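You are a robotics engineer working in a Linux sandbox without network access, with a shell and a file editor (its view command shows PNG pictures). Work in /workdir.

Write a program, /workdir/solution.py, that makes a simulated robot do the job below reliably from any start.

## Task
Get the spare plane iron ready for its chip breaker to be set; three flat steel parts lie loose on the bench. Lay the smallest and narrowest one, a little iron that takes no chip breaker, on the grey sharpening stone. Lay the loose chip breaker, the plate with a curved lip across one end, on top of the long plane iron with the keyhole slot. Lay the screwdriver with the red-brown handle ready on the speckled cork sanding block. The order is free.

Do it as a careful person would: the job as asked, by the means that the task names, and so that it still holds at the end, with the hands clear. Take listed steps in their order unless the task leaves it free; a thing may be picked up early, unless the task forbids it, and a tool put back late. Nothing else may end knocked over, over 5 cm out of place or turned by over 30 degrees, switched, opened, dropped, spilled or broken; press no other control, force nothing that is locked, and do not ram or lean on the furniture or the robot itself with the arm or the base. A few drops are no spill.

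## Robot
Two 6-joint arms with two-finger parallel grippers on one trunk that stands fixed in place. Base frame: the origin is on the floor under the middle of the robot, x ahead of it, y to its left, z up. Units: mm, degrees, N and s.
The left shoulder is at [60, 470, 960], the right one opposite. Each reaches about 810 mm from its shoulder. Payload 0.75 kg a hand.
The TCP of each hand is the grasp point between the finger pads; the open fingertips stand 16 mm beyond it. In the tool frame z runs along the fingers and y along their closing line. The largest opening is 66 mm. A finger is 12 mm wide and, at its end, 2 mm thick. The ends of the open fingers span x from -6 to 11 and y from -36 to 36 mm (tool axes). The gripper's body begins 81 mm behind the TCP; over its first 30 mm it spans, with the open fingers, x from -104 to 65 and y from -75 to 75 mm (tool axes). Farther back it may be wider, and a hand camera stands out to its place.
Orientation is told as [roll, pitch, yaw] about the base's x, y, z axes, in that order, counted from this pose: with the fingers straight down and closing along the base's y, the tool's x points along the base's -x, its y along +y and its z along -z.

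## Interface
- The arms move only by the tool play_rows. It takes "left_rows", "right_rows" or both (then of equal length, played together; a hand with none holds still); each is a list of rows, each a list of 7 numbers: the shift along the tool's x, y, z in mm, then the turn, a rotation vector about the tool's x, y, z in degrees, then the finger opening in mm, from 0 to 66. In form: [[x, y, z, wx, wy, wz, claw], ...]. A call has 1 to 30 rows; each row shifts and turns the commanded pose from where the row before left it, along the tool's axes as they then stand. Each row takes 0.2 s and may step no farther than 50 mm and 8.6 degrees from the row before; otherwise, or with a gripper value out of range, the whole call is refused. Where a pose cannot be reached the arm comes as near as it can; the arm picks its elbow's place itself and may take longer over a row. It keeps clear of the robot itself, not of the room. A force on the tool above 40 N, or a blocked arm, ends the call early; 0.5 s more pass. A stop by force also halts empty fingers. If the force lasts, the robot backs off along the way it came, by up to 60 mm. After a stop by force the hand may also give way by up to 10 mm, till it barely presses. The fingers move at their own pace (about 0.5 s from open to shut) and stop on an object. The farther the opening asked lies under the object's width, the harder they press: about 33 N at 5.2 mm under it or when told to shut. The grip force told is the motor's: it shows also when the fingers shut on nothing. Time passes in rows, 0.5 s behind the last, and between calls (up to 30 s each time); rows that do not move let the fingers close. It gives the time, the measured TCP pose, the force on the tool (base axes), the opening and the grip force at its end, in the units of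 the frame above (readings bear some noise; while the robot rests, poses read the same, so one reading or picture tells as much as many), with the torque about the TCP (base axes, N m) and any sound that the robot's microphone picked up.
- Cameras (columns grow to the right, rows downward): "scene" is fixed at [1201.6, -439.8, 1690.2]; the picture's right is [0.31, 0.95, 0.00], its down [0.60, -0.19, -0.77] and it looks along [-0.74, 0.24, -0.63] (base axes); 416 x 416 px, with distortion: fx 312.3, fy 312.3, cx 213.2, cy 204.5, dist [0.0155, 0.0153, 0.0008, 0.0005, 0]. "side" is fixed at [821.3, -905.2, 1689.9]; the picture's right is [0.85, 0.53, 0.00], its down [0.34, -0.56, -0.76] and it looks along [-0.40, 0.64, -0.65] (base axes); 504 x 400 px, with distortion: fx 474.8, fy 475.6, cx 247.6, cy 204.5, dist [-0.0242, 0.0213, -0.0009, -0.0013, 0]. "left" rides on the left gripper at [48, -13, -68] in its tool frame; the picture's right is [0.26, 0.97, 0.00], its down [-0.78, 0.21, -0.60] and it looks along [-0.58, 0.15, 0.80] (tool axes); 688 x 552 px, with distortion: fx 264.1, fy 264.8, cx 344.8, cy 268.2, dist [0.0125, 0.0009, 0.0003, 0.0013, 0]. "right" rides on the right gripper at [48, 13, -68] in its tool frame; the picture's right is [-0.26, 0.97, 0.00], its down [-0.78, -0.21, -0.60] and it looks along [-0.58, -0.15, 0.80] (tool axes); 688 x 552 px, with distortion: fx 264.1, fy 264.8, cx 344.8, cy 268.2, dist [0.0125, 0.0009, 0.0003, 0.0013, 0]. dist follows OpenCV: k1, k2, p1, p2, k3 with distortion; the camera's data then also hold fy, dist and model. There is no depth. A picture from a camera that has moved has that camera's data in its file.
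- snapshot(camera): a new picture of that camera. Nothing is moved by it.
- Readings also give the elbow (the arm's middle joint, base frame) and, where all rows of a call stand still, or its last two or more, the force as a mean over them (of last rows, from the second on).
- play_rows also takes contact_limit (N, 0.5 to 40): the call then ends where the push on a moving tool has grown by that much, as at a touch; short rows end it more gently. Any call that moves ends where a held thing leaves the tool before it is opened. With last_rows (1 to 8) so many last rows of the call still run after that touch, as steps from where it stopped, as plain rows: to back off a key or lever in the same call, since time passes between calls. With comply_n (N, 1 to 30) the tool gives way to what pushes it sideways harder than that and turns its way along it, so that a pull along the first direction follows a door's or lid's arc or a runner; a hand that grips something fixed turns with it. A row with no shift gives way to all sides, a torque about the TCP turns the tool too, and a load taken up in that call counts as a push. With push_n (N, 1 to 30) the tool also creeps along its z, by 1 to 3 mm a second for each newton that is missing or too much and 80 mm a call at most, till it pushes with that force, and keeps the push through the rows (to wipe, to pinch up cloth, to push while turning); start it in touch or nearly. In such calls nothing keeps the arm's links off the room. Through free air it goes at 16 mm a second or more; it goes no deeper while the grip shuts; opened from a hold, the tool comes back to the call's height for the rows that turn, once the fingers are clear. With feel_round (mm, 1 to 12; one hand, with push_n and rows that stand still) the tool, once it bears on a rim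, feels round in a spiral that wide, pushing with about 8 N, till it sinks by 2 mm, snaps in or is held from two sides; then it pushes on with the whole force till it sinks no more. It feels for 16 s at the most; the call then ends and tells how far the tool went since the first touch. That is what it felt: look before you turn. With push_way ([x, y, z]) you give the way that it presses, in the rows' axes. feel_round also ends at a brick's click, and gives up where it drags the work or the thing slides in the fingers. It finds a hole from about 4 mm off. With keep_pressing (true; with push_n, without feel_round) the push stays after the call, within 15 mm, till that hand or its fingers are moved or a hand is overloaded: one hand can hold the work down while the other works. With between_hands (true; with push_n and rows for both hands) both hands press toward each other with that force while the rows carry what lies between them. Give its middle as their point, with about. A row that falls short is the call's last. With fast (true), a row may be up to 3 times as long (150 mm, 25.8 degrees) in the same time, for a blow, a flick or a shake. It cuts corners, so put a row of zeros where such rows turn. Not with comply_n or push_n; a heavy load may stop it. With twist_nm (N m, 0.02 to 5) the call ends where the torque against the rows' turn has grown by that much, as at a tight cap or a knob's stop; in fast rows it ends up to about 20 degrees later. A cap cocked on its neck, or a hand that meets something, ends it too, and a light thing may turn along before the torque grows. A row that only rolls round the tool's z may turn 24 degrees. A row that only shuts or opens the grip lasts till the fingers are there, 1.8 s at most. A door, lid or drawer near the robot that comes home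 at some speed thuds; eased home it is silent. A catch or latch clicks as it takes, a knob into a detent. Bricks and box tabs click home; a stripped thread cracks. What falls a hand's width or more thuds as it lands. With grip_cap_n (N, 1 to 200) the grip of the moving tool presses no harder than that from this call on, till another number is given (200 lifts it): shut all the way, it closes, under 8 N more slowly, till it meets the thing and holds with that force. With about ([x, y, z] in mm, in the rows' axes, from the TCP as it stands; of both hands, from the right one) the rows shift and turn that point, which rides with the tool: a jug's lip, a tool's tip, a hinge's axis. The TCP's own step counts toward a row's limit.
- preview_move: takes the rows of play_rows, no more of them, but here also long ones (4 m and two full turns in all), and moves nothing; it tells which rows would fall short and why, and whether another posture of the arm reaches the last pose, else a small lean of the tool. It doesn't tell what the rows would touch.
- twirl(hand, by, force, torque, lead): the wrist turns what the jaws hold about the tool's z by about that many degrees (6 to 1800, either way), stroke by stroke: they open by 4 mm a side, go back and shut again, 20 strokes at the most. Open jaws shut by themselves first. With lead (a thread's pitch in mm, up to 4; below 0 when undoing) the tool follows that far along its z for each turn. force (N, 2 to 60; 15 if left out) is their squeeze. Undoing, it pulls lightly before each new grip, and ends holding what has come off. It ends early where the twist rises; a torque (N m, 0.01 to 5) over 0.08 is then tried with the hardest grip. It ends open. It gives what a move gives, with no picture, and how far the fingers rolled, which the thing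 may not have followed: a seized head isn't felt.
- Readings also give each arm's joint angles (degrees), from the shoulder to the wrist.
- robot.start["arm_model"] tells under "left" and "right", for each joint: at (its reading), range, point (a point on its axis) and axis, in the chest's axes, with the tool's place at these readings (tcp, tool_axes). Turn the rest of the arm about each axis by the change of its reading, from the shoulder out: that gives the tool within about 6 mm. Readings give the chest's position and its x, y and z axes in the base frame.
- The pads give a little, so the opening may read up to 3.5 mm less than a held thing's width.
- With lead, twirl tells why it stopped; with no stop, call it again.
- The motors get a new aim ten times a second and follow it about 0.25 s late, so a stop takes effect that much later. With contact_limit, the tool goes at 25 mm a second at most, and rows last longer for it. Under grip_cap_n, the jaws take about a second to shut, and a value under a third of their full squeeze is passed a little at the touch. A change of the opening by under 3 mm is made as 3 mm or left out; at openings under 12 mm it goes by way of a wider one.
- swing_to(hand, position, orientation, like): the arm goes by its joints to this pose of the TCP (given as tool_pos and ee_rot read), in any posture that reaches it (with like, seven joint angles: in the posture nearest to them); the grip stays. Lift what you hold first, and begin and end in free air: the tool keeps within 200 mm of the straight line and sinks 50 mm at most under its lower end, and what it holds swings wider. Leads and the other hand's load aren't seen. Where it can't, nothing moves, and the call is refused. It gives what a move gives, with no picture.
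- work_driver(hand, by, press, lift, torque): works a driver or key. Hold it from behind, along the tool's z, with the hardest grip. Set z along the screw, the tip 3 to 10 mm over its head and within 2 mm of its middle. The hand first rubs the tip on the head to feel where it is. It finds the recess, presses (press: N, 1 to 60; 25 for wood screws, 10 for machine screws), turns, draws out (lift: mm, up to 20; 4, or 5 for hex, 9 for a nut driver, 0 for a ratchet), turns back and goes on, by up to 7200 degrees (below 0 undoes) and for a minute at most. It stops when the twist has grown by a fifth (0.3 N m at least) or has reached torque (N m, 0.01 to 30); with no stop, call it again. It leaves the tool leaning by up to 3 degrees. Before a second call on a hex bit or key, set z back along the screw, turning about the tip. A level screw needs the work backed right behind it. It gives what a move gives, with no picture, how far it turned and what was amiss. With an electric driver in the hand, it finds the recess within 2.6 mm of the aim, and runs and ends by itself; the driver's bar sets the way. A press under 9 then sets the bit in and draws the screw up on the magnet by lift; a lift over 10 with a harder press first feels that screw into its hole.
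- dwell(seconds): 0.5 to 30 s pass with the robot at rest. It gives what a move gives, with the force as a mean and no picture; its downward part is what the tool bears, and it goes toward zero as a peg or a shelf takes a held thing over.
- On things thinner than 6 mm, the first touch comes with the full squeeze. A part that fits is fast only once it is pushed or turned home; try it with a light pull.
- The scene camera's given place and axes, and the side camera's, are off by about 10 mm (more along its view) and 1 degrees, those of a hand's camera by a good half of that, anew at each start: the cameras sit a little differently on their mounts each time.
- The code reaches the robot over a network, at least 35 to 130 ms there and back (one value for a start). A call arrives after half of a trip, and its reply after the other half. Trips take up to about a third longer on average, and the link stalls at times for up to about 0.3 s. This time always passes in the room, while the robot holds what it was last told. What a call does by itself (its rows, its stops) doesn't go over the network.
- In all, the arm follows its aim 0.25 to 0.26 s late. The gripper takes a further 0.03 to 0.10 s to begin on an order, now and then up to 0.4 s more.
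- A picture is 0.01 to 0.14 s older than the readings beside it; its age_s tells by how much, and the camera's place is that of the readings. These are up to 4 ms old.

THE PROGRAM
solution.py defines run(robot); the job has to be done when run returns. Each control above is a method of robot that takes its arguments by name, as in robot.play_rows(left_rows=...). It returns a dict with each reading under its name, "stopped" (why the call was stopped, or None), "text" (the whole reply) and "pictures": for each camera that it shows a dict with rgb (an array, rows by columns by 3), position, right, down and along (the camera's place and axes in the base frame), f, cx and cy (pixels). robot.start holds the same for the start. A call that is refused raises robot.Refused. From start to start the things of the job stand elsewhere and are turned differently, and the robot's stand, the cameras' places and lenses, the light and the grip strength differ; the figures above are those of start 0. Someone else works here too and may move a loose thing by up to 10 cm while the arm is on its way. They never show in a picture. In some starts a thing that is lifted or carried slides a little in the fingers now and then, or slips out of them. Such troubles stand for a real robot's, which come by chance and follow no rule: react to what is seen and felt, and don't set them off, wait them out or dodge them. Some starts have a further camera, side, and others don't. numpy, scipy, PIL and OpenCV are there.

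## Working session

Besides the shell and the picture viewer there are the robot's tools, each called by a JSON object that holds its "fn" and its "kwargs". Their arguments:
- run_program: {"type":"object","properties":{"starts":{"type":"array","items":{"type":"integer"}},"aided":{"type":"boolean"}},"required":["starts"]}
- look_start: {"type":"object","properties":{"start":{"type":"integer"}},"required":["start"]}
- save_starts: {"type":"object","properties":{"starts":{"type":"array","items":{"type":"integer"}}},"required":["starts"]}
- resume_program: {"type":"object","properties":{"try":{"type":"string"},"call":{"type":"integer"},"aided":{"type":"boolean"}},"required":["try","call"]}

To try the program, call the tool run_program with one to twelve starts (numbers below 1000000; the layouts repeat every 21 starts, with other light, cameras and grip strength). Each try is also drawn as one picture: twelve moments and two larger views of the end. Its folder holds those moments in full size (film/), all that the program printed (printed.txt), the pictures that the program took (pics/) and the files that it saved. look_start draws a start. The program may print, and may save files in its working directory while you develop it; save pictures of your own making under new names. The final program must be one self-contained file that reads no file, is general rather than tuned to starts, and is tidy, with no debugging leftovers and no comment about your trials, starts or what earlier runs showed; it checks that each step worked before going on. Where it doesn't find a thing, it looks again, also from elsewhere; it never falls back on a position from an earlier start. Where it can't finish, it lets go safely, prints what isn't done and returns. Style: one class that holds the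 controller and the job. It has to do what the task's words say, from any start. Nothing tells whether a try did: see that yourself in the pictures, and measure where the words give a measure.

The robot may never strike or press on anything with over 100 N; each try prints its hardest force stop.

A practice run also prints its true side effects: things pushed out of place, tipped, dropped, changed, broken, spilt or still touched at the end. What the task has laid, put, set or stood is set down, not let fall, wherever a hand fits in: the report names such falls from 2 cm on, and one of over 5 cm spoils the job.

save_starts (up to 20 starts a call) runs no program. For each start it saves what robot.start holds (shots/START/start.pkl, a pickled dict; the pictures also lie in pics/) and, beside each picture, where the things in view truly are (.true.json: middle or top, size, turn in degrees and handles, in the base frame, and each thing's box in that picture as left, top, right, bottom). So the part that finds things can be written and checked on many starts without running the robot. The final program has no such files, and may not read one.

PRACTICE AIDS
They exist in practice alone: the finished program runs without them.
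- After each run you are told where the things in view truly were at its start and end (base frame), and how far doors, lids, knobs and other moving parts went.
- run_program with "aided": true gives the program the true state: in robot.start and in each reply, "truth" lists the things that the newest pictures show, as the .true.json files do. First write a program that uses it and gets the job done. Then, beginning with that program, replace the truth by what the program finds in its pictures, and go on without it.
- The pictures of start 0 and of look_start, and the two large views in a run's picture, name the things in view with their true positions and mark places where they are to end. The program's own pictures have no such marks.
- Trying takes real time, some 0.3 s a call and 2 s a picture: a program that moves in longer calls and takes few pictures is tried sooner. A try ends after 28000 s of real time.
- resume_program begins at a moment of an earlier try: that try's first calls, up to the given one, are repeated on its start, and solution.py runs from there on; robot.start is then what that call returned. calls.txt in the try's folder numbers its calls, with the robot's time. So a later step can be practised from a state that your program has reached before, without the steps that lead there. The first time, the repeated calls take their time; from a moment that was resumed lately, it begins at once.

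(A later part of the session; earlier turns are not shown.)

```bash
cd /workdir; mkdir -p dev tmp; cat > dev/summ.py <<'E'
import pickle,json,glob,sys
import numpy as np
N=['block plane iron','spare iron','spare chip breaker','diamond sharpening stone','sanding block','chip breaker screwdriver']
for s in range(40):
    st=pickle.load(open(f'shots/{s}/start.pkl','rb'))
    T={}
    for f in glob.glob(f'shots/{s}/pics/*.true.json'):
        for t in json.load(open(f))['things']: T[t['name']]=t
    print('== start',s,list(st['pictures']),'L',st['left_tool_pos'],'R',st['right_tool_pos'],'chest',st['chest position'], 'scene',st['pictures']['scene']['position'],st['pictures']['scene']['f'],st['pictures']['scene']['rgb'].shape, st['pictures']['left']['rgb'].shape, st['pictures']['left']['f'])
    if s<22:
      for n in N:
        t=T.get(n)
        print('   ',n,t and (t['centre'],t['size'],t['yaw'],t['tilt'],t['foot_top_z']))
      print('    others',[n for n in T if n not in N and 'smoothing plane ' not in n and 'jack plane ' not in n])
E
python3 dev/summ.py
```

```text
== start 0 ['scene', 'right', 'left', 'side'] L [327.7, 135.3, 1057.2] R [334.2, -709.1, 1042.8] chest [0.0, 0.1, 959.9] scene [1201.6 -439.8 1690.2] 312.3 (416, 416, 3) (552, 688, 3) 264.1
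    block plane iron ([514.0, -26.0, 881.0], [35.0, 110.0, 3.0], -71.0, 0, [880.0, 883.0])
    spare iron ([504.0, -82.0, 883.0], [51.0, 173.0, 2.0], -63.0, 3, [880.0, 885.0])
    spare chip breaker ([440.0, 123.0, 888.0], [51.0, 128.0, 5.0], 0.0, 5, [880.0, 896.0])
    diamond sharpening stone ([540.0, -220.0, 893.0], [92.0, 235.0, 26.0], 90.0, 0, [880.0, 906.0])
    sanding block ([538.0, 89.0, 895.0], [110.0, 62.0, 30.0], -171.0, 0, [880.0, 910.0])
    chip breaker screwdriver ([651.0, 264.0, 890.0], [32.0, 146.0, 26.0], 88.0, 4, [872.0, 908.0])
    others ['spare chip breaker screw', 'poplar batten', 'smoothing plane']
== start 1 ['scene', 'right', 'left', 'side'] L [310.6, 171.2, 1057.3] R [274.2, -93.8, 1056.6] chest [0.1, 0.1, 960.0] scene [ 590.7 -525.3 1598.7] 498.5 (416, 416, 3) (552, 688, 3) 264.1
    block plane iron ([499.0, -17.0, 881.0], [35.0, 110.0, 3.0], -89.0, 0, [880.0, 883.0])
    spare iron ([504.0, -82.0, 881.0], [51.0, 173.0, 2.0], -63.0, 0, [880.0, 882.0])
    spare chip breaker ([440.0, 123.0, 888.0], [51.0, 128.0, 5.0], 0.0, 5, [880.0, 896.0])
    diamond sharpening stone ([540.0, -220.0, 893.0], [92.0, 235.0, 26.0], 90.0, 0, [880.0, 906.0])
    sanding block ([584.0, 78.0, 895.0], [110.0, 62.0, 30.0], 167.0, 0, [880.0, 910.0])
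    chip breaker screwdriver ([519.0, 298.0, 890.0], [32.0, 146.0, 26.0], 109.0, 4, [872.0, 908.0])
    others ['spare chip breaker screw', 'beeswax block']
== start 2 ['scene', 'right', 'left', 'side'] L [311.8, 168.2, 1057.2] R [273.1, -98.4, 1056.8] chest [-0.0, 0.0, 959.9] scene [ 643.3 -488.2 1573.7] 427.7 (416, 416, 3) (552, 688, 3) 264.1
    block plane iron ([507.0, 119.0, 881.0], [35.0, 110.0, 3.0], -2.0, 0, [880.0, 883.0])
    spare iron ([504.0, -82.0, 881.0], [51.0, 173.0, 2.0], -63.0, 0, [880.0, 882.0])
    spare chip breaker ([440.0, 123.0, 888.0], [51.0, 128.0, 5.0], 0.0, 5, [880.0, 896.0])
    diamond sharpening stone ([511.0, -216.0, 893.0], [92.0, 235.0, 26.0], -84.0, 0, [880.0, 906.0])
    sanding block ([617.0, 125.0, 895.0], [110.0, 62.0, 30.0], 168.0, 0, [880.0, 910.0])
    chip breaker screwdriver ([447.0, 284.0, 890.0], [32.0, 146.0, 26.0], -179.0, 4, [872.0, 908.0])
    others ['spare chip breaker screw', 'beeswax block']
== start 3 ['scene', 'right', 'left', 'side'] L [264.3, 120.1, 1092.6] R [338.7, -703.8, 1042.3] chest [-0.1, -0.0, 960.2] scene [  -6.3 -770.2 1670.3] 421.9 (416, 416, 3) (552, 688, 3) 264.1
    block plane iron ([473.0, -13.0, 881.0], [35.0, 110.0, 3.0], 161.0, 0, [880.0, 883.0])
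    spare iron ([504.0, -82.0, 881.0], [51.0, 173.0, 2.0], -63.0, 0, [880.0, 882.0])
    spare chip breaker ([440.0, 123.0, 888.0], [51.0, 128.0, 5.0], 0.0, 5, [880.0, 896.0])
    diamond sharpening stone ([598.0, -221.0, 893.0], [92.0, 235.0, 26.0], -89.0, 0, [880.0, 906.0])
    sanding block ([601.0, 100.0, 895.0], [110.0, 62.0, 30.0], -144.0, 0, [880.0, 910.0])
    chip breaker screwdriver ([421.0, 274.0, 890.0], [32.0, 146.0, 26.0], -56.0, 4, [872.0, 908.0])
    others ['poplar batten', 'smoothing plane']
== start 4 ['scene', 'right', 'left', 'side'] L [325.2, 138.8, 1056.6] R [277.3, -85.4, 1056.9] chest [0.1, -0.2, 959.8] scene [ 735.1  399.6 1678.1] 417.6 (416, 416, 3) (552, 688, 3) 264.1
    block plane iron ([490.0, -2.0, 881.0], [35.0, 110.0, 3.0], -53.0, 0, [880.0, 883.0])
    spare iron ([504.0, -82.0, 881.0], [51.0, 173.0, 2.0], -63.0, 0, [880.0, 882.0])
    spare chip breaker ([440.0, 123.0, 888.0], [51.0, 128.0, 5.0], 0.0, 5, [880.0, 896.0])
    diamond sharpening stone ([540.0, -220.0, 893.0], [92.0, 235.0, 26.0], 90.0, 0, [880.0, 906.0])
    sanding block ([550.0, 138.0, 895.0], [110.0, 62.0, 30.0], -176.0, 0, [880.0, 910.0])
    chip breaker screwdriver ([422.0, 312.0, 890.0], [32.0, 146.0, 26.0], 51.0, 4, [872.0, 908.0])
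    others ['spare chip breaker screw', 'beeswax block']
== start 5 ['scene', 'right', 'left', 'side'] L [276.9, 86.5, 1057.0] R [322.8, -146.2, 1057.3] chest [-0.1, 0.1, 960.0] scene [ 567.8  478.1 1664.2] 398.3 (416, 416, 3) (552, 688, 3) 264.1
    block plane iron ([434.0, -74.0, 881.0], [35.0, 110.0, 3.0], -13.0, 0, [880.0, 883.0])
    spare iron ([504.0, -132.0, 881.0], [51.0, 173.0, 2.0], -63.0, 0, [880.0, 882.0])
    spare chip breaker ([440.0, 73.0, 888.0], [51.0, 128.0, 5.0], 0.0, 5, [880.0, 896.0])
    diamond sharpening stone ([518.0, -266.0, 893.0], [92.0, 235.0, 26.0], -83.0, 0, [880.0, 906.0])
    sanding block ([626.0, 109.0, 895.0], [110.0, 62.0, 30.0], 0.0, 0, [880.0, 910.0])
    chip breaker screwdriver ([405.0, 277.0, 890.0], [32.0, 146.0, 26.0], 51.0, 4, [872.0, 908.0])
    others ['spare chip breaker screw', 'beeswax block']
== start 6 ['scene', 'right', 'left', 'side'] L [308.1, 175.9, 1107.7] R [271.7, -101.3, 1095.0] chest [0.1, -0.1, 960.0] scene [ 668.7 -443.4 1604.7] 464.7 (416, 416, 3) (552, 688, 3) 264.1
    block plane iron ([481.0, -13.0, 881.0], [35.0, 110.0, 3.0], -105.0, 0, [880.0, 883.0])
    spare iron ([504.0, -82.0, 881.0], [51.0, 173.0, 2.0], -63.0, 0, [880.0, 882.0])
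    spare chip breaker ([440.0, 123.0, 888.0], [51.0, 128.0, 5.0], 0.0, 5, [880.0, 896.0])
    diamond sharpening stone ([522.0, -223.0, 893.0], [92.0, 235.0, 26.0], 84.0, 0, [880.0, 906.0])
    sanding block ([553.0, 158.0, 895.0], [110.0, 62.0, 30.0], -61.0, 0, [880.0, 910.0])
    chip breaker screwdriver ([392.0, 306.0, 890.0], [32.0, 146.0, 26.0], 108.0, 4, [872.0, 908.0])
    others ['spare chip breaker screw', 'beeswax block']
== start 7 ['scene', 'right', 'left', 'side'] L [275.5, 89.6, 1056.7] R [327.8, -716.6, 1045.2] chest [0.0, -0.1, 960.0] scene [  469.7 -1005.2  1605.8] 561.4 (416, 416, 3) (552, 688, 3) 264.1
    block plane iron ([545.0, -34.0, 881.0], [35.0, 110.0, 3.0], -48.0, 0, [880.0, 883.0])
    spare iron ([504.0, -132.0, 881.0], [51.0, 173.0, 2.0], -63.0, 0, [880.0, 882.0])
    spare chip breaker ([440.0, 73.0, 888.0], [51.0, 128.0, 5.0], 0.0, 5, [880.0, 896.0])
    diamond sharpening stone ([540.0, -270.0, 893.0], [92.0, 235.0, 26.0], 90.0, 0, [880.0, 906.0])
    sanding block ([558.0, 107.0, 895.0], [110.0, 62.0, 30.0], -55.0, 0, [880.0, 910.0])
    chip breaker screwdriver ([457.0, 343.0, 890.0], [32.0, 146.0, 26.0], 150.0, 4, [872.0, 908.0])
    others ['spare chip breaker screw', 'poplar batten', 'smoothing plane']
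== start 8 ['scene', 'right', 'left', 'side'] L [343.5, 280.6, 1057.5] R [285.9, -50.3, 1081.6] chest [0.0, 0.2, 960.1] scene [ 815.1 -371.3 1489.9] 406.5 (416, 416, 3) (552, 688, 3) 264.1
    block plane iron ([401.0, -7.0, 881.0], [35.0, 110.0, 3.0], 112.0, 0, [880.0, 883.0])
    spare iron ([454.0, -32.0, 883.0], [51.0, 173.0, 2.0], -63.0, 3, [880.0, 885.0])
    spare chip breaker ([390.0, 173.0, 888.0], [51.0, 128.0, 5.0], 0.0, 5, [880.0, 896.0])
    diamond sharpening stone ([507.0, -146.0, 893.0], [92.0, 235.0, 26.0], 89.0, 0, [880.0, 906.0])
    sanding block ([542.0, 239.0, 895.0], [110.0, 62.0, 30.0], 46.0, 0, [880.0, 910.0])
    chip breaker screwdriver ([352.0, 358.0, 890.0], [32.0, 146.0, 26.0], 0.0, 4, [872.0, 908.0])
    others ['spare chip breaker screw', 'beeswax block', 'short jack plane']
== start 9 ['scene', 'right', 'left', 'side'] L [332.2, 255.0, 1107.4] R [280.1, -76.8, 1079.2] chest [-0.0, 0.0, 960.0] scene [1320.3 -196.  1798.6] 540.3 (416, 416, 3) (552, 688, 3) 264.1
    block plane iron ([511.0, 39.0, 881.0], [35.0, 110.0, 3.0], -117.0, 0, [880.0, 883.0])
    spare iron ([554.0, -32.0, 881.0], [51.0, 173.0, 2.0], -63.0, 0, [880.0, 882.0])
    spare chip breaker ([490.0, 173.0, 888.0], [51.0, 128.0, 5.0], 0.0, 5, [880.0, 896.0])
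    diamond sharpening stone ([609.0, -159.0, 893.0], [92.0, 235.0, 26.0], -87.0, 0, [880.0, 906.0])
    sanding block ([650.0, 238.0, 895.0], [110.0, 62.0, 30.0], 17.0, 0, [880.0, 910.0])
    chip breaker screwdriver ([487.0, 450.0, 890.0], [32.0, 146.0, 26.0], 165.0, 4, [872.0, 908.0])
    others ['spare chip breaker screw', 'beeswax block']
== start 10 ['scene', 'right', 'left', 'side'] L [278.6, 82.5, 1056.1] R [357.8, -216.8, 1058.0] chest [-0.1, 0.1, 960.0] scene [ 960.7 -548.9 1855.4] 561.4 (416, 416, 3) (552, 688, 3) 264.1
    block plane iron ([499.0, -67.0, 881.0], [35.0, 110.0, 3.0], -89.0, 0, [880.0, 883.0])
    spare iron ([504.0, -132.0, 881.0], [51.0, 173.0, 2.0], -63.0, 0, [880.0, 882.0])
    spare chip breaker ([440.0, 73.0, 888.0], [51.0, 128.0, 5.0], 0.0, 5, [880.0, 896.0])
    diamond sharpening stone ([509.0, -256.0, 893.0], [92.0, 235.0, 26.0], 85.0, 0, [880.0, 906.0])
    sanding block ([554.0, 27.0, 895.0], [110.0, 62.0, 30.0], -21.0, 0, [880.0, 910.0])
    chip breaker screwdriver ([361.0, 248.0, 890.0], [32.0, 146.0, 26.0], 12.0, 4, [872.0, 908.0])
    others ['spare chip breaker screw', 'smoothing plane', 'beeswax block']
== start 11 ['scene', 'right', 'left', 'side'] L [287.3, 207.5, 1134.4] R [284.2, -59.0, 1056.3] chest [-0.0, 0.1, 960.0] scene [ 486.  -424.1 1646.2] 486.2 (416, 416, 3) (552, 688, 3) 264.1
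    block plane iron ([498.0, 40.0, 881.0], [35.0, 110.0, 3.0], -135.0, 0, [880.0, 883.0])
    spare iron ([554.0, -32.0, 881.0], [51.0, 173.0, 2.0], -63.0, 0, [880.0, 882.0])
    spare chip breaker ([490.0, 173.0, 888.0], [51.0, 128.0, 5.0], 0.0, 5, [880.0, 896.0])
    diamond sharpening stone ([590.0, -170.0, 893.0], [92.0, 235.0, 26.0], 90.0, 0, [880.0, 906.0])
    sanding block ([650.0, 177.0, 895.0], [110.0, 62.0, 30.0], -121.0, 0, [880.0, 910.0])
    chip breaker screwdriver ([508.0, 289.0, 890.0], [32.0, 146.0, 26.0], 85.0, 4, [872.0, 908.0])
    others []
== start 12 ['scene', 'right', 'left', 'side'] L [314.4, 162.9, 1057.1] R [265.0, -117.6, 1083.7] chest [-0.2, 0.2, 960.1] scene [ 606.  -528.  1614.8] 424.5 (416, 416, 3) (552, 688, 3) 264.1
    block plane iron ([604.0, -53.0, 881.0], [35.0, 110.0, 3.0], -63.0, 0, [880.0, 883.0])
    spare iron ([554.0, -132.0, 881.0], [51.0, 173.0, 2.0], -63.0, 0, [880.0, 882.0])
    spare chip breaker ([490.0, 73.0, 888.0], [51.0, 128.0, 5.0], 0.0, 5, [880.0, 896.0])
    diamond sharpening stone ([629.0, -251.0, 893.0], [92.0, 235.0, 26.0], 89.0, 0, [880.0, 906.0])
    sanding block ([679.0, 155.0, 895.0], [110.0, 62.0, 30.0], 7.0, 0, [880.0, 910.0])
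    chip breaker screwdriver ([465.0, 333.0, 890.0], [32.0, 146.0, 26.0], 124.0, 4, [872.0, 908.0])
    others ['spare chip breaker screw', 'beeswax block']
== start 13 ['scene', 'right', 'left', 'side'] L [278.9, 80.1, 1056.9] R [270.4, -105.3, 1112.4] chest [0.0, -0.0, 960.0] scene [ 869.2  401.6 1584.8] 423.9 (416, 416, 3) (552, 688, 3) 264.1
    block plane iron ([440.0, -59.0, 881.0], [35.0, 110.0, 3.0], 66.0, 0, [880.0, 883.0])
    spare iron ([504.0, -132.0, 881.0], [51.0, 173.0, 2.0], -63.0, 0, [880.0, 882.0])
    spare chip breaker ([440.0, 73.0, 888.0], [51.0, 128.0, 5.0], 0.0, 5, [880.0, 896.0])
    diamond sharpening stone ([540.0, -270.0, 893.0], [92.0, 235.0, 26.0], 90.0, 0, [880.0, 906.0])
    sanding block ([535.0, 63.0, 895.0], [110.0, 62.0, 30.0], 108.0, 0, [880.0, 910.0])
    chip breaker screwdriver ([560.0, 218.0, 890.0], [32.0, 146.0, 26.0], 50.0, 4, [872.0, 908.0])
    others ['spare chip breaker screw', 'beeswax block']
== start 14 ['scene', 'right', 'left', 'side'] L [298.4, 190.1, 1121.0] R [279.3, -77.3, 1056.4] chest [-0.0, -0.2, 960.0] scene [ 696.6 -490.3 1567.8] 449.5 (416, 416, 3) (552, 688, 3) 264.1
    block plane iron ([487.0, -3.0, 881.0], [35.0, 110.0, 3.0], -49.0, 0, [880.0, 883.0])
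    spare iron ([504.0, -82.0, 881.0], [51.0, 173.0, 2.0], -63.0, 0, [880.0, 882.0])
    spare chip breaker ([440.0, 123.0, 888.0], [51.0, 128.0, 5.0], 0.0, 5, [880.0, 896.0])
    diamond sharpening stone ([553.0, -232.0, 893.0], [92.0, 235.0, 26.0], -91.0, 0, [880.0, 906.0])
    sanding block ([609.0, 126.0, 895.0], [110.0, 62.0, 30.0], 1.0, 0, [880.0, 910.0])
    chip breaker screwdriver ([418.0, 284.0, 890.0], [32.0, 146.0, 26.0], -45.0, 4, [872.0, 908.0])
    others ['spare chip breaker screw', 'beeswax block']
== start 15 ['scene', 'right', 'left', 'side'] L [313.0, 166.7, 1057.2] R [317.2, -157.5, 1057.0] chest [0.1, -0.0, 960.0] scene [ 957.4   78.6 1616.6] 423.2 (416, 416, 3) (552, 688, 3) 264.1
    block plane iron ([453.0, -7.0, 881.0], [35.0, 110.0, 3.0], -118.0, 0, [880.0, 883.0])
    spare iron ([504.0, -82.0, 881.0], [51.0, 173.0, 2.0], -63.0, 0, [880.0, 882.0])
    spare chip breaker ([440.0, 123.0, 888.0], [51.0, 128.0, 5.0], 0.0, 5, [880.0, 896.0])
    diamond sharpening stone ([500.0, -233.0, 893.0], [92.0, 235.0, 26.0], 88.0, 0, [880.0, 906.0])
    sanding block ([589.0, 49.0, 895.0], [110.0, 62.0, 30.0], -10.0, 0, [880.0, 910.0])
    chip breaker screwdriver ([456.0, 312.0, 890.0], [32.0, 146.0, 26.0], -82.0, 4, [872.0, 908.0])
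    others ['spare chip breaker screw', 'beeswax block', 'smoothing plane']
== start 16 ['scene', 'right', 'left', 'side'] L [300.4, 188.4, 1116.5] R [276.5, -89.6, 1056.7] chest [-0.1, -0.1, 960.1] scene [ 891.4  304.  1602. ] 479.3 (416, 416, 3) (552, 688, 3) 264.1
    block plane iron ([510.0, 30.0, 881.0], [35.0, 110.0, 3.0], -59.0, 0, [880.0, 883.0])
    spare iron ([504.0, -32.0, 881.0], [51.0, 173.0, 2.0], -63.0, 0, [880.0, 882.0])
    spare chip breaker ([440.0, 173.0, 888.0], [51.0, 128.0, 5.0], 0.0, 5, [880.0, 896.0])
    diamond sharpening stone ([559.0, -168.0, 893.0], [92.0, 235.0, 26.0], 98.0, 0, [880.0, 906.0])
    sanding block ([549.0, 165.0, 895.0], [110.0, 62.0, 30.0], -14.0, 0, [880.0, 910.0])
    chip breaker screwdriver ([483.0, 310.0, 890.0], [32.0, 146.0, 26.0], 92.0, 4, [872.0, 908.0])
    others ['spare chip breaker screw', 'beeswax block']
== start 17 ['scene', 'right', 'left', 'side'] L [316.3, 159.2, 1057.0] R [273.7, -95.7, 1057.0] chest [0.1, 0.2, 960.0] scene [ 666.9 -455.2 1627.2] 477.2 (416, 416, 3) (552, 688, 3) 264.1
    block plane iron ([518.0, -10.0, 881.0], [35.0, 110.0, 3.0], -128.0, 0, [880.0, 883.0])
    spare iron ([554.0, -82.0, 881.0], [51.0, 173.0, 2.0], -63.0, 0, [880.0, 882.0])
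    spare chip breaker ([490.0, 123.0, 888.0], [51.0, 128.0, 5.0], 0.0, 5, [880.0, 896.0])
    diamond sharpening stone ([540.0, -218.0, 893.0], [92.0, 235.0, 26.0], 86.0, 0, [880.0, 906.0])
    sanding block ([594.0, 121.0, 895.0], [110.0, 62.0, 30.0], 128.0, 0, [880.0, 910.0])
    chip breaker screwdriver ([487.0, 399.0, 890.0], [32.0, 146.0, 26.0], 168.0, 4, [872.0, 908.0])
    others ['spare chip breaker screw', 'beeswax block']
== start 18 ['scene', 'right', 'left', 'side'] L [322.7, 147.4, 1057.6] R [263.2, -121.2, 1080.6] chest [0.0, -0.1, 959.8] scene [ 688.  -399.2 1667.1] 446.7 (416, 416, 3) (552, 688, 3) 264.1
    block plane iron ([434.0, -76.0, 881.0], [35.0, 110.0, 3.0], -18.0, 0, [880.0, 883.0])
    spare iron ([504.0, -132.0, 881.0], [51.0, 173.0, 2.0], -63.0, 0, [880.0, 882.0])
    spare chip breaker ([440.0, 73.0, 888.0], [51.0, 128.0, 5.0], 0.0, 5, [880.0, 896.0])
    diamond sharpening stone ([540.0, -270.0, 893.0], [92.0, 235.0, 26.0], 90.0, 0, [880.0, 906.0])
    sanding block ([555.0, 73.0, 895.0], [110.0, 62.0, 30.0], -137.0, 0, [880.0, 910.0])
    chip breaker screwdriver ([356.0, 274.0, 890.0], [32.0, 146.0, 26.0], -76.0, 4, [872.0, 908.0])
    others ['spare chip breaker screw', 'beeswax block']
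== start 19 ['scene', 'right', 'left', 'side'] L [274.2, 95.8, 1057.1] R [327.9, -134.2, 1056.8] chest [-0.1, 0.1, 960.0] scene [ 759.6  595.9 1476.7] 449.5 (416, 416, 3) (552, 688, 3) 264.1
    block plane iron ([463.0, -73.0, 881.0], [35.0, 110.0, 3.0], 117.0, 0, [880.0, 883.0])
    spare iron ([504.0, -132.0, 881.0], [51.0, 173.0, 2.0], -63.0, 0, [880.0, 882.0])
    spare chip breaker ([440.0, 73.0, 888.0], [51.0, 128.0, 5.0], 0.0, 5, [880.0, 896.0])
    diamond sharpening stone ([540.0, -270.0, 893.0], [92.0, 235.0, 26.0], 90.0, 0, [880.0, 906.0])
    sanding block ([548.0, 220.0, 895.0], [110.0, 62.0, 30.0], -138.0, 0, [880.0, 910.0])
    chip breaker screwdriver ([423.0, 274.0, 890.0], [32.0, 146.0, 26.0], -169.0, 4, [872.0, 908.0])
    others ['spare chip breaker screw', 'beeswax block']
== start 20 ['scene', 'right', 'left', 'side'] L [299.7, 189.9, 1081.5] R [275.9, -89.2, 1056.5] chest [0.1, -0.1, 960.0] scene [ 866.8 -216.8 1678.3] 383.8 (416, 416, 3) (552, 688, 3) 264.1
    block plane iron ([451.0, 73.0, 881.0], [35.0, 110.0, 3.0], 92.0, 0, [880.0, 883.0])
    spare iron ([504.0, -32.0, 881.0], [51.0, 173.0, 2.0], -63.0, 0, [880.0, 882.0])
    spare chip breaker ([440.0, 173.0, 888.0], [51.0, 128.0, 5.0], 0.0, 5, [880.0, 896.0])
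    diamond sharpening stone ([492.0, -170.0, 893.0], [92.0, 235.0, 26.0], 86.0, 0, [880.0, 906.0])
    sanding block ([610.0, 207.0, 895.0], [110.0, 62.0, 30.0], 139.0, 0, [880.0, 910.0])
    chip breaker screwdriver ([565.0, 338.0, 890.0], [32.0, 146.0, 26.0], -62.0, 8, [870.0, 909.0])
    others ['spare chip breaker screw', 'beeswax block']
== start 21 ['scene', 'right', 'left', 'side'] L [360.2, 213.9, 1057.5] R [274.5, -93.1, 1056.6] chest [-0.1, 0.0, 960.2] scene [ 928.8 -400.7 1606.3] 411.4 (416, 416, 3) (552, 688, 3) 264.1
    block plane iron ([514.0, -26.0, 881.0], [35.0, 110.0, 3.0], -71.0, 0, [880.0, 883.0])
    spare iron ([504.0, -82.0, 883.0], [51.0, 173.0, 2.0], -63.0, 3, [880.0, 885.0])
    spare chip breaker ([440.0, 123.0, 888.0], [51.0, 128.0, 5.0], 0.0, 5, [880.0, 896.0])
    diamond sharpening stone ([540.0, -220.0, 893.0], [92.0, 235.0, 26.0], 90.0, 0, [880.0, 906.0])
    sanding block ([538.0, 89.0, 895.0], [110.0, 62.0, 30.0], -171.0, 0, [880.0, 910.0])
    chip breaker screwdriver ([651.0, 264.0, 890.0], [32.0, 146.0, 26.0], 88.0, 4, [872.0, 908.0])
    others ['beeswax block']
== start 22 ['scene', 'right', 'left', 'side'] L [272.6, 99.9, 1090.0] R [317.1, -157.5, 1057.6] chest [-0.0, -0.0, 960.0] scene [1012.1  134.3 1581.5] 431.1 (416, 416, 3) (552, 688, 3) 264.1
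== start 23 ['scene', 'right', 'left', 'side'] L [322.2, 147.7, 1057.0] R [275.3, -91.7, 1056.6] chest [-0.1, -0.0, 960.0] scene [ 881.4 -433.4 1464.4] 411.5 (416, 416, 3) (552, 688, 3) 264.1
== start 24 ['scene', 'right', 'left', 'side'] L [270.5, 105.6, 1112.4] R [322.0, -145.8, 1057.0] chest [0.1, -0.0, 960.1] scene [1401.7  259.9 1637.7] 561.4 (416, 416, 3) (552, 688, 3) 264.1
== start 25 ['scene', 'right', 'left', 'side'] L [303.1, 183.1, 1114.5] R [271.9, -102.3, 1113.2] chest [0.0, -0.0, 959.9] scene [1036.   287.8 1475.9] 415.8 (416, 416, 3) (552, 688, 3) 264.1
== start 26 ['scene', 'right', 'left', 'side'] L [274.4, 94.2, 1057.0] R [272.4, -100.3, 1056.8] chest [0.0, -0.1, 960.1] scene [ 717.1  538.6 1554.5] 436.2 (416, 416, 3) (552, 688, 3) 264.1
== start 27 ['scene', 'right', 'left', 'side'] L [324.6, 142.0, 1057.0] R [268.8, -108.0, 1103.3] chest [0.1, 0.1, 960.1] scene [ 889.  -117.3 1639.9] 438.1 (416, 416, 3) (552, 688, 3) 264.1
== start 28 ['scene', 'right', 'left', 'side'] L [264.6, 118.7, 1105.1] R [328.2, -716.3, 1045.2] chest [0.0, -0.0, 960.1] scene [ 439.7  558.7 1779.5] 392.9 (416, 416, 3) (552, 688, 3) 264.1
== start 29 ['scene', 'right', 'left', 'side'] L [344.9, 282.9, 1057.7] R [284.9, -55.6, 1085.4] chest [0.2, 0.1, 960.0] scene [ 853.7  318.8 1643.1] 427.1 (416, 416, 3) (552, 688, 3) 264.1
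== start 30 ['scene', 'right', 'left', 'side'] L [292.6, 200.0, 1100.9] R [369.7, -661.4, 1042.0] chest [0.2, -0.2, 959.9] scene [1347.2   -6.2 1624.8] 311.6 (416, 416, 3) (552, 688, 3) 264.1
== start 31 ['scene', 'right', 'left', 'side'] L [276.9, 88.7, 1056.5] R [317.2, -157.9, 1078.3] chest [0.0, 0.1, 960.1] scene [ 724.2  461.3 1588.7] 483.6 (416, 416, 3) (552, 688, 3) 264.1
== start 32 ['scene', 'right', 'left', 'side'] L [352.6, 225.3, 1057.2] R [283.7, -59.2, 1056.0] chest [-0.0, 0.0, 960.1] scene [ 600.7 -591.5 1444.6] 476.2 (416, 416, 3) (552, 688, 3) 264.1
== start 33 ['scene', 'right', 'left', 'side'] L [273.0, 97.4, 1056.4] R [325.6, -139.5, 1057.2] chest [-0.0, 0.1, 960.0] scene [ 438.8  604.  1635.7] 388.6 (416, 416, 3) (552, 688, 3) 264.1
== start 34 ['scene', 'right', 'left', 'side'] L [278.3, 82.1, 1056.5] R [312.5, -166.9, 1057.9] chest [-0.1, 0.0, 960.0] scene [ 953.4  241.8 1608. ] 440.6 (416, 416, 3) (552, 688, 3) 264.1
== start 35 ['scene', 'right', 'left', 'side'] L [264.8, 119.3, 1089.8] R [326.5, -136.9, 1057.0] chest [0.1, 0.1, 960.2] scene [ 979.4 -216.9 1546.4] 438.2 (416, 416, 3) (552, 688, 3) 264.1
== start 36 ['scene', 'right', 'left', 'side'] L [325.0, 141.3, 1057.0] R [271.8, -101.9, 1111.2] chest [-0.2, 0.0, 960.0] scene [ 320.1 -653.9 1438.8] 489.3 (416, 416, 3) (552, 688, 3) 264.1
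== start 37 ['scene', 'right', 'left', 'side'] L [350.8, 229.0, 1078.6] R [284.1, -59.5, 1081.7] chest [0.1, 0.2, 959.9] scene [ 717.8  578.6 1519.9] 439.9 (416, 416, 3) (552, 688, 3) 264.1
== start 38 ['scene', 'right', 'left', 'side'] L [319.9, 151.7, 1056.5] R [276.1, -88.9, 1084.7] chest [0.1, -0.0, 959.8] scene [1122.4   40.1 1529.6] 368.9 (416, 416, 3) (552, 688, 3) 264.1
== start 39 ['scene', 'right', 'left', 'side'] L [275.4, 92.1, 1057.3] R [330.1, -126.7, 1056.3] chest [0.1, -0.2, 960.0] scene [1077.3 -216.1 1415.3] 460.0 (416, 416, 3) (552, 688, 3) 264.1
```

```bash
cd /workdir; cat > dev/mont.py <<'E'
import pickle,sys,cv2,numpy as np
def mont(ims,cols,sz):
    out=[]
    for im in ims:
        h,w=im.shape[:2]; s=min(sz[0]/w,sz[1]/h)
        r=cv2.resize(im,(int(w*s),int(h*s)),interpolation=cv2.INTER_CUBIC if s>1 else cv2.INTER_AREA)
        c=np.zeros((sz[1],sz[0],3),np.uint8); c[:r.shape[0],:r.shape[1]]=r; out.append(c)
    while len(out)%cols: out.append(np.zeros_like(out[0]))
    return np.vstack([np.hstack(out[i:i+cols]) for i in range(0,len(out),cols)])
if __name__=='__main__':
    cam=sys.argv[1]; ss=[int(a) for a in sys.argv[3:]]
    ims=[]
    for s in ss:
        st=pickle.load(open(f'shots/{s}/start.pkl','rb'))
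        im=st['pictures'][cam]['rgb'][:,:,::-1].copy()
        cv2.putText(im,str(s),(5,20),0,0.7,(0,255,255),2); ims.append(im)
    h,w=ims[0].shape[:2]
    cv2.imwrite(sys.argv[2],mont(ims,4 if cam=='scene' else 3,(w,h)))
E
python3 dev/mont.py scene tmp/m1.png 0 1 2 3 4 5 6 7 8 9 10 11; python3 dev/mont.py left tmp/m2.png 0 1 2 3 4 5;  python3 dev/mont.py side tmp/m3.png 0 1 2 3 4 5 6 7 8
```

```text
(no output)
```

View /workdir/tmp/m1.png

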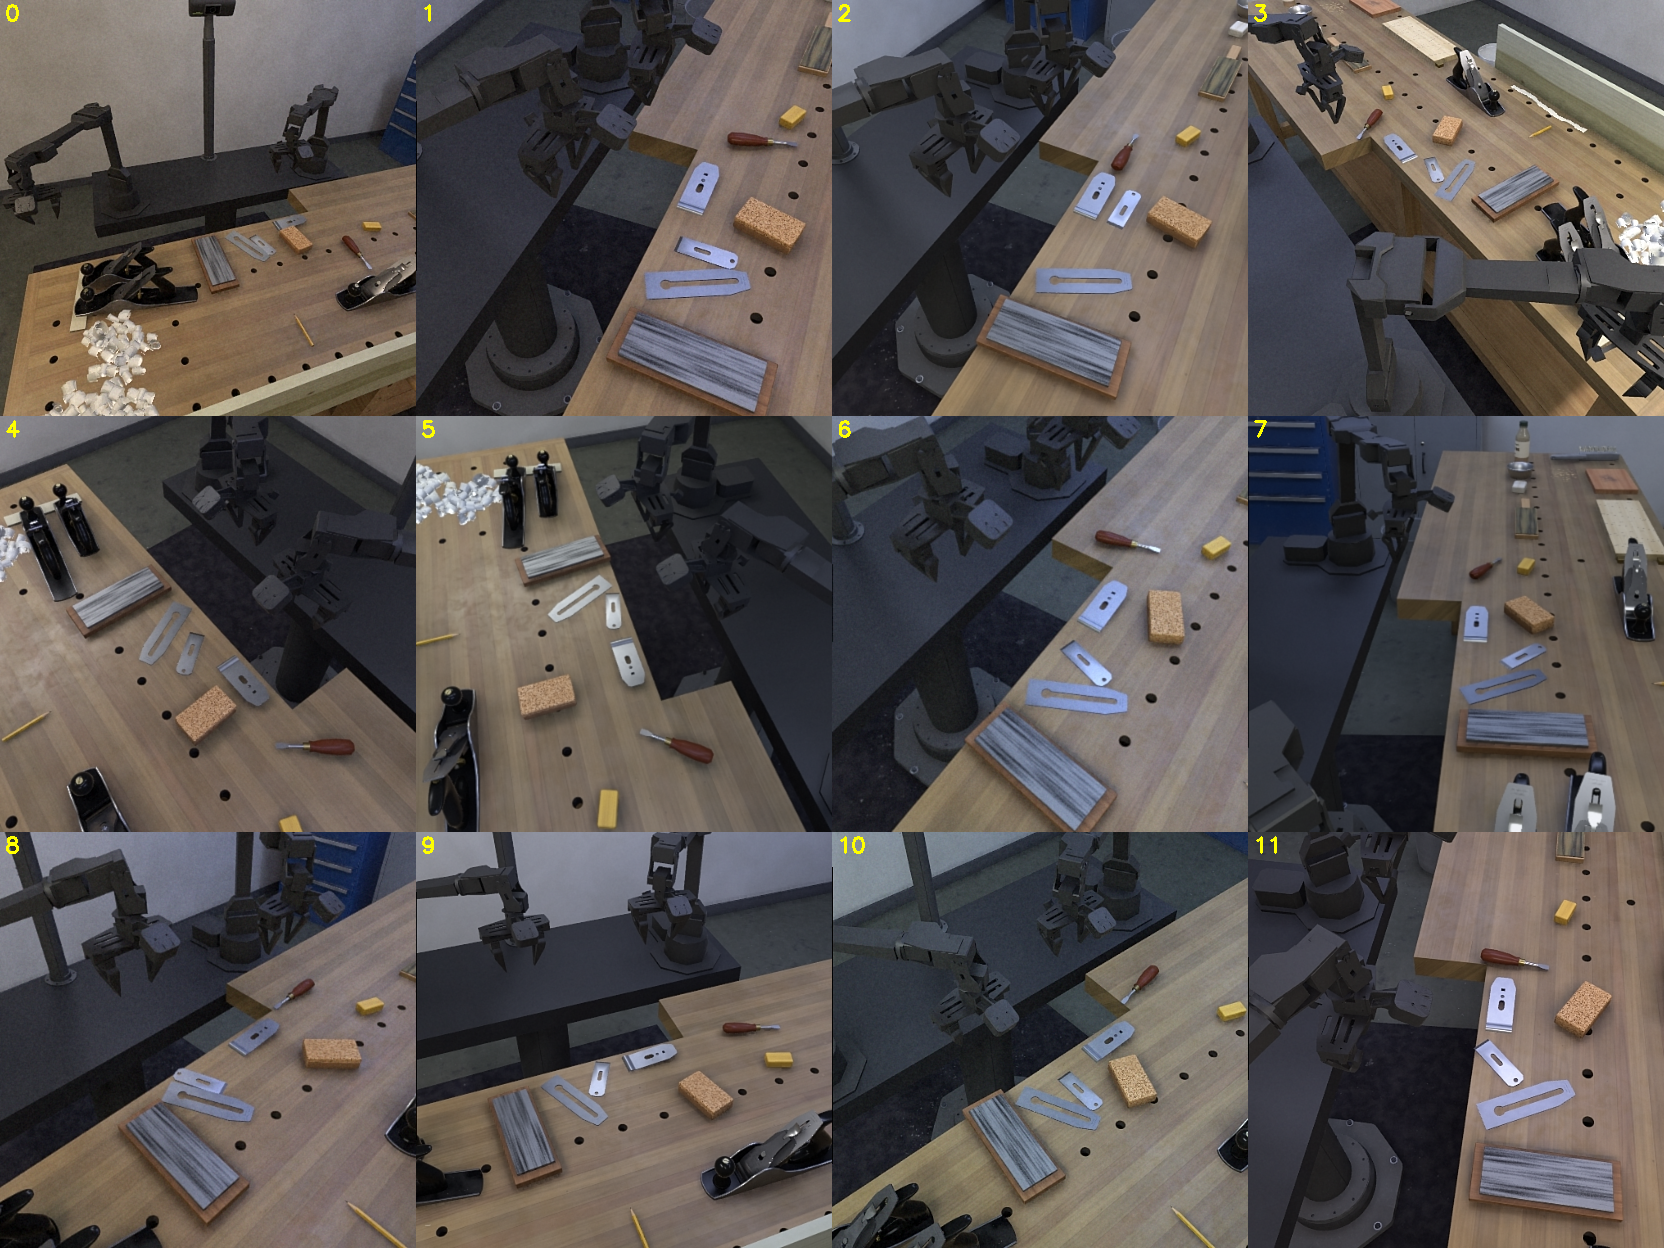

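View /workdir/tmp/m2.png

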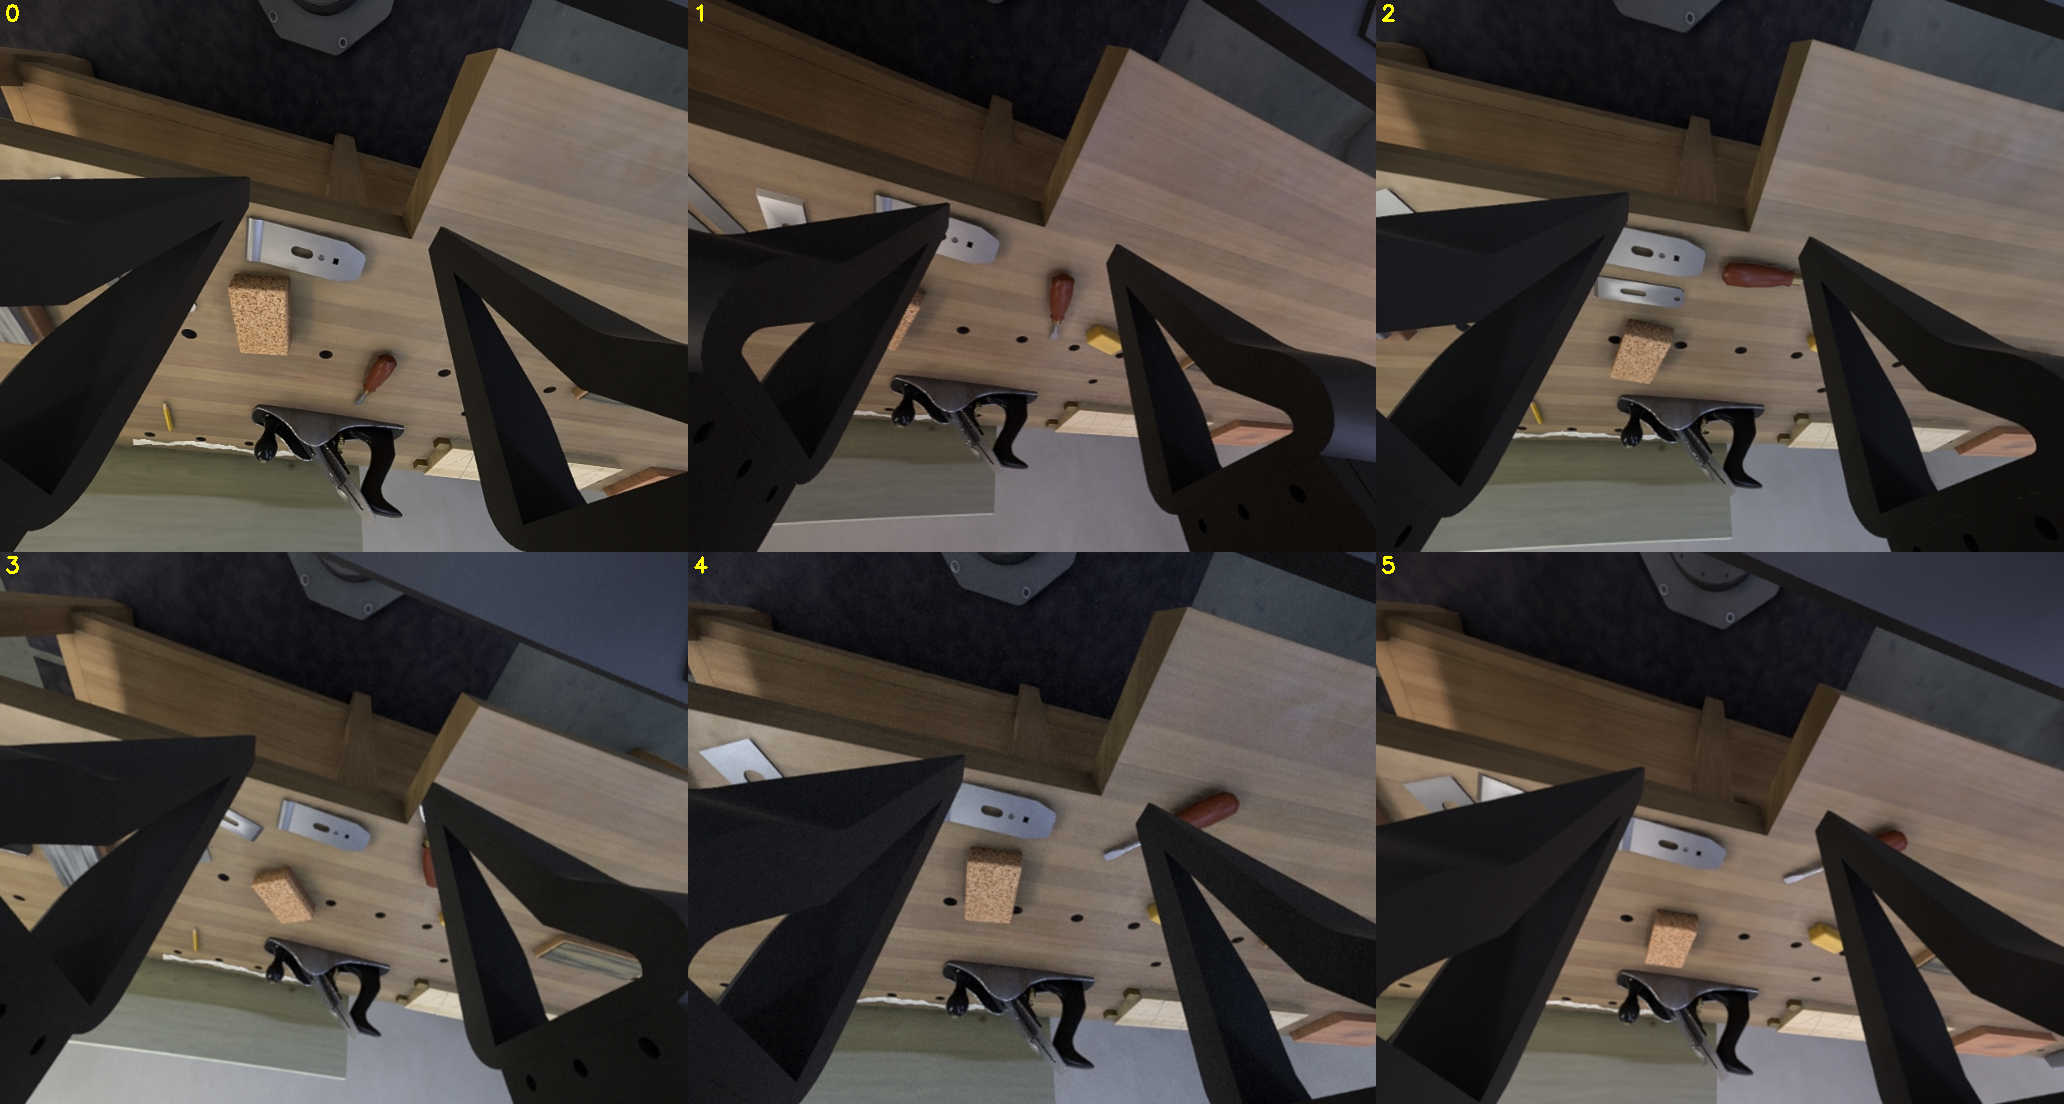

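View /workdir/tmp/m3.png

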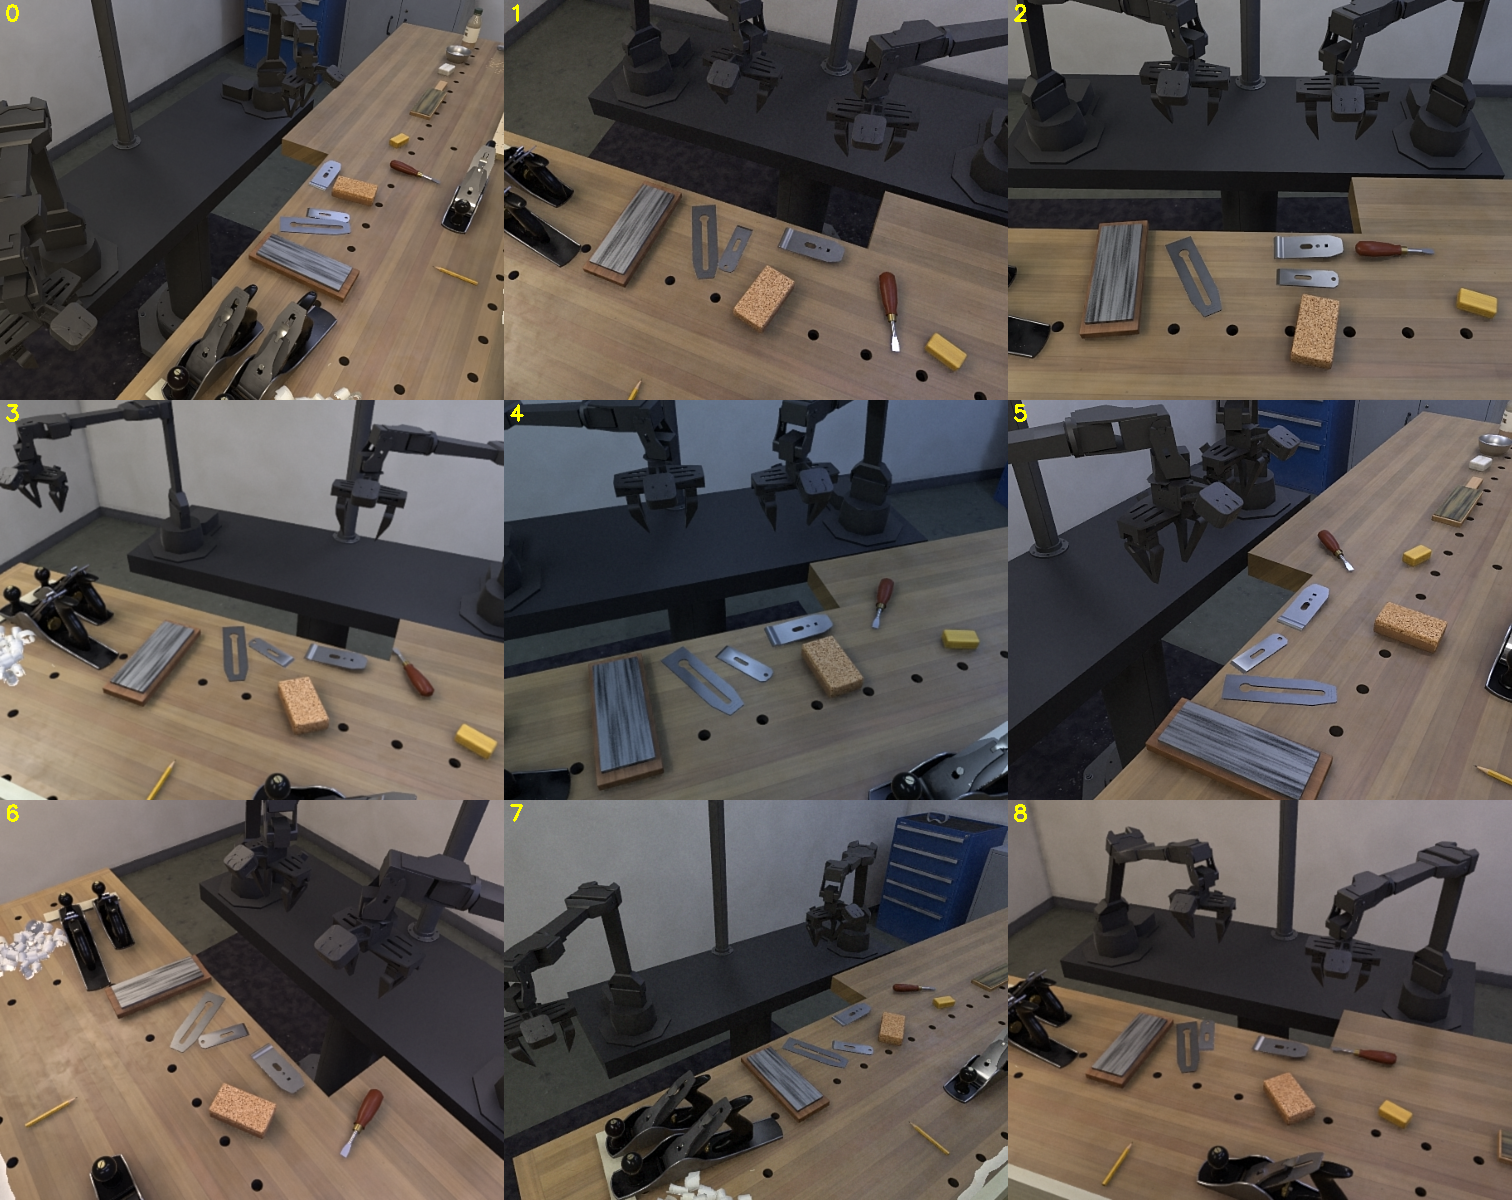

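```bash
cd /workdir; cat > dev/geo.py <<'E'
import pickle,json,glob,cv2,numpy as np
def project(pic,P):
    P=np.asarray(P,float); d=P-np.asarray(pic['position'])
    x=d@np.asarray(pic['right']); y=d@np.asarray(pic['down']); z=d@np.asarray(pic['along'])
    z=np.where(z>1e-6,z,np.nan)
    x=x/z;y=y/z
    k1,k2,p1,p2,k3=pic.get('dist',[0]*5)
    r2=x*x+y*y; g=1+k1*r2+k2*r2*r2+k3*r2**3
    xd=x*g+2*p1*x*y+p2*(r2+2*x*x); yd=y*g+p1*(r2+2*y*y)+2*p2*x*y
    return np.stack([pic['cx']+pic['f']*xd,pic['cy']+pic.get('fy',pic['f'])*yd],-1)
def ortho(pic,x0,x1,y0,y1,z=880,res=1.0):
    # rows: x descending ; cols: y descending  (as seen from above by the robot)
    xs=np.arange(x1,x0,-res); ys=np.arange(y1,y0,-res)
    X,Y=np.meshgrid(xs,ys,indexing='ij')
    uv=np.nan_to_num(project(pic,np.stack([X,Y,np.full_like(X,z)],-1)),nan=-10).astype(np.float32)
    return cv2.remap(pic['rgb'],uv[...,0],uv[...,1],cv2.INTER_CUBIC)
def load(s):
    st=pickle.load(open(f'/workdir/shots/{s}/start.pkl','rb'))
    T={}
    for f in glob.glob(f'/workdir/shots/{s}/pics/*.true.json'):
        for t in json.load(open(f))['things']: T[t['name']]=t
    return st,T
def corners(t,z=None):
    a=np.radians(t['yaw']); ex=np.array([np.cos(a),np.sin(a)]); ey=np.array([-np.sin(a),np.cos(a)])
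    c=np.array(t['centre'][:2]); w,l=t['size'][0]/2,t['size'][1]/2
    return np.array([c+ex*i*w+ey*j*l for i,j in((1,1),(1,-1),(-1,-1),(-1,1))])
N=['block plane iron','spare iron','spare chip breaker','diamond sharpening stone','sanding block','chip breaker screwdriver']
E
cat > dev/orth.py <<'E'
import sys; sys.path.insert(0,'dev')
from geo import *; from mont import mont
ims=[]
for s in map(int,sys.argv[3:]):
    st,T=load(s)
    o=ortho(st['pictures'][sys.argv[1]],280,760,-400,520,res=1.5)[:,:,::-1].copy()
    for n in N:
        if n in T:
            c=corners(T[n]); p=np.stack([(520-c[:,1])/1.5,(760-c[:,0])/1.5],-1)
            cv2.polylines(o,[np.round(p).astype(np.int32)],True,(0,255,0),1)
    cv2.putText(o,str(s),(5,20),0,0.7,(0,255,255),2); ims.append(o)
cv2.imwrite(sys.argv[2],mont(ims,3,ims[0].shape[1::-1]))
E
python3 dev/orth.py scene tmp/m1.png 0 1 2 3 4 5 6 7 8 9 10 11;python3 dev/orth.py scene tmp/m2.png 12 13 14 15 16 17 18 19 20 21 22 23
```

```text
(no output)
```

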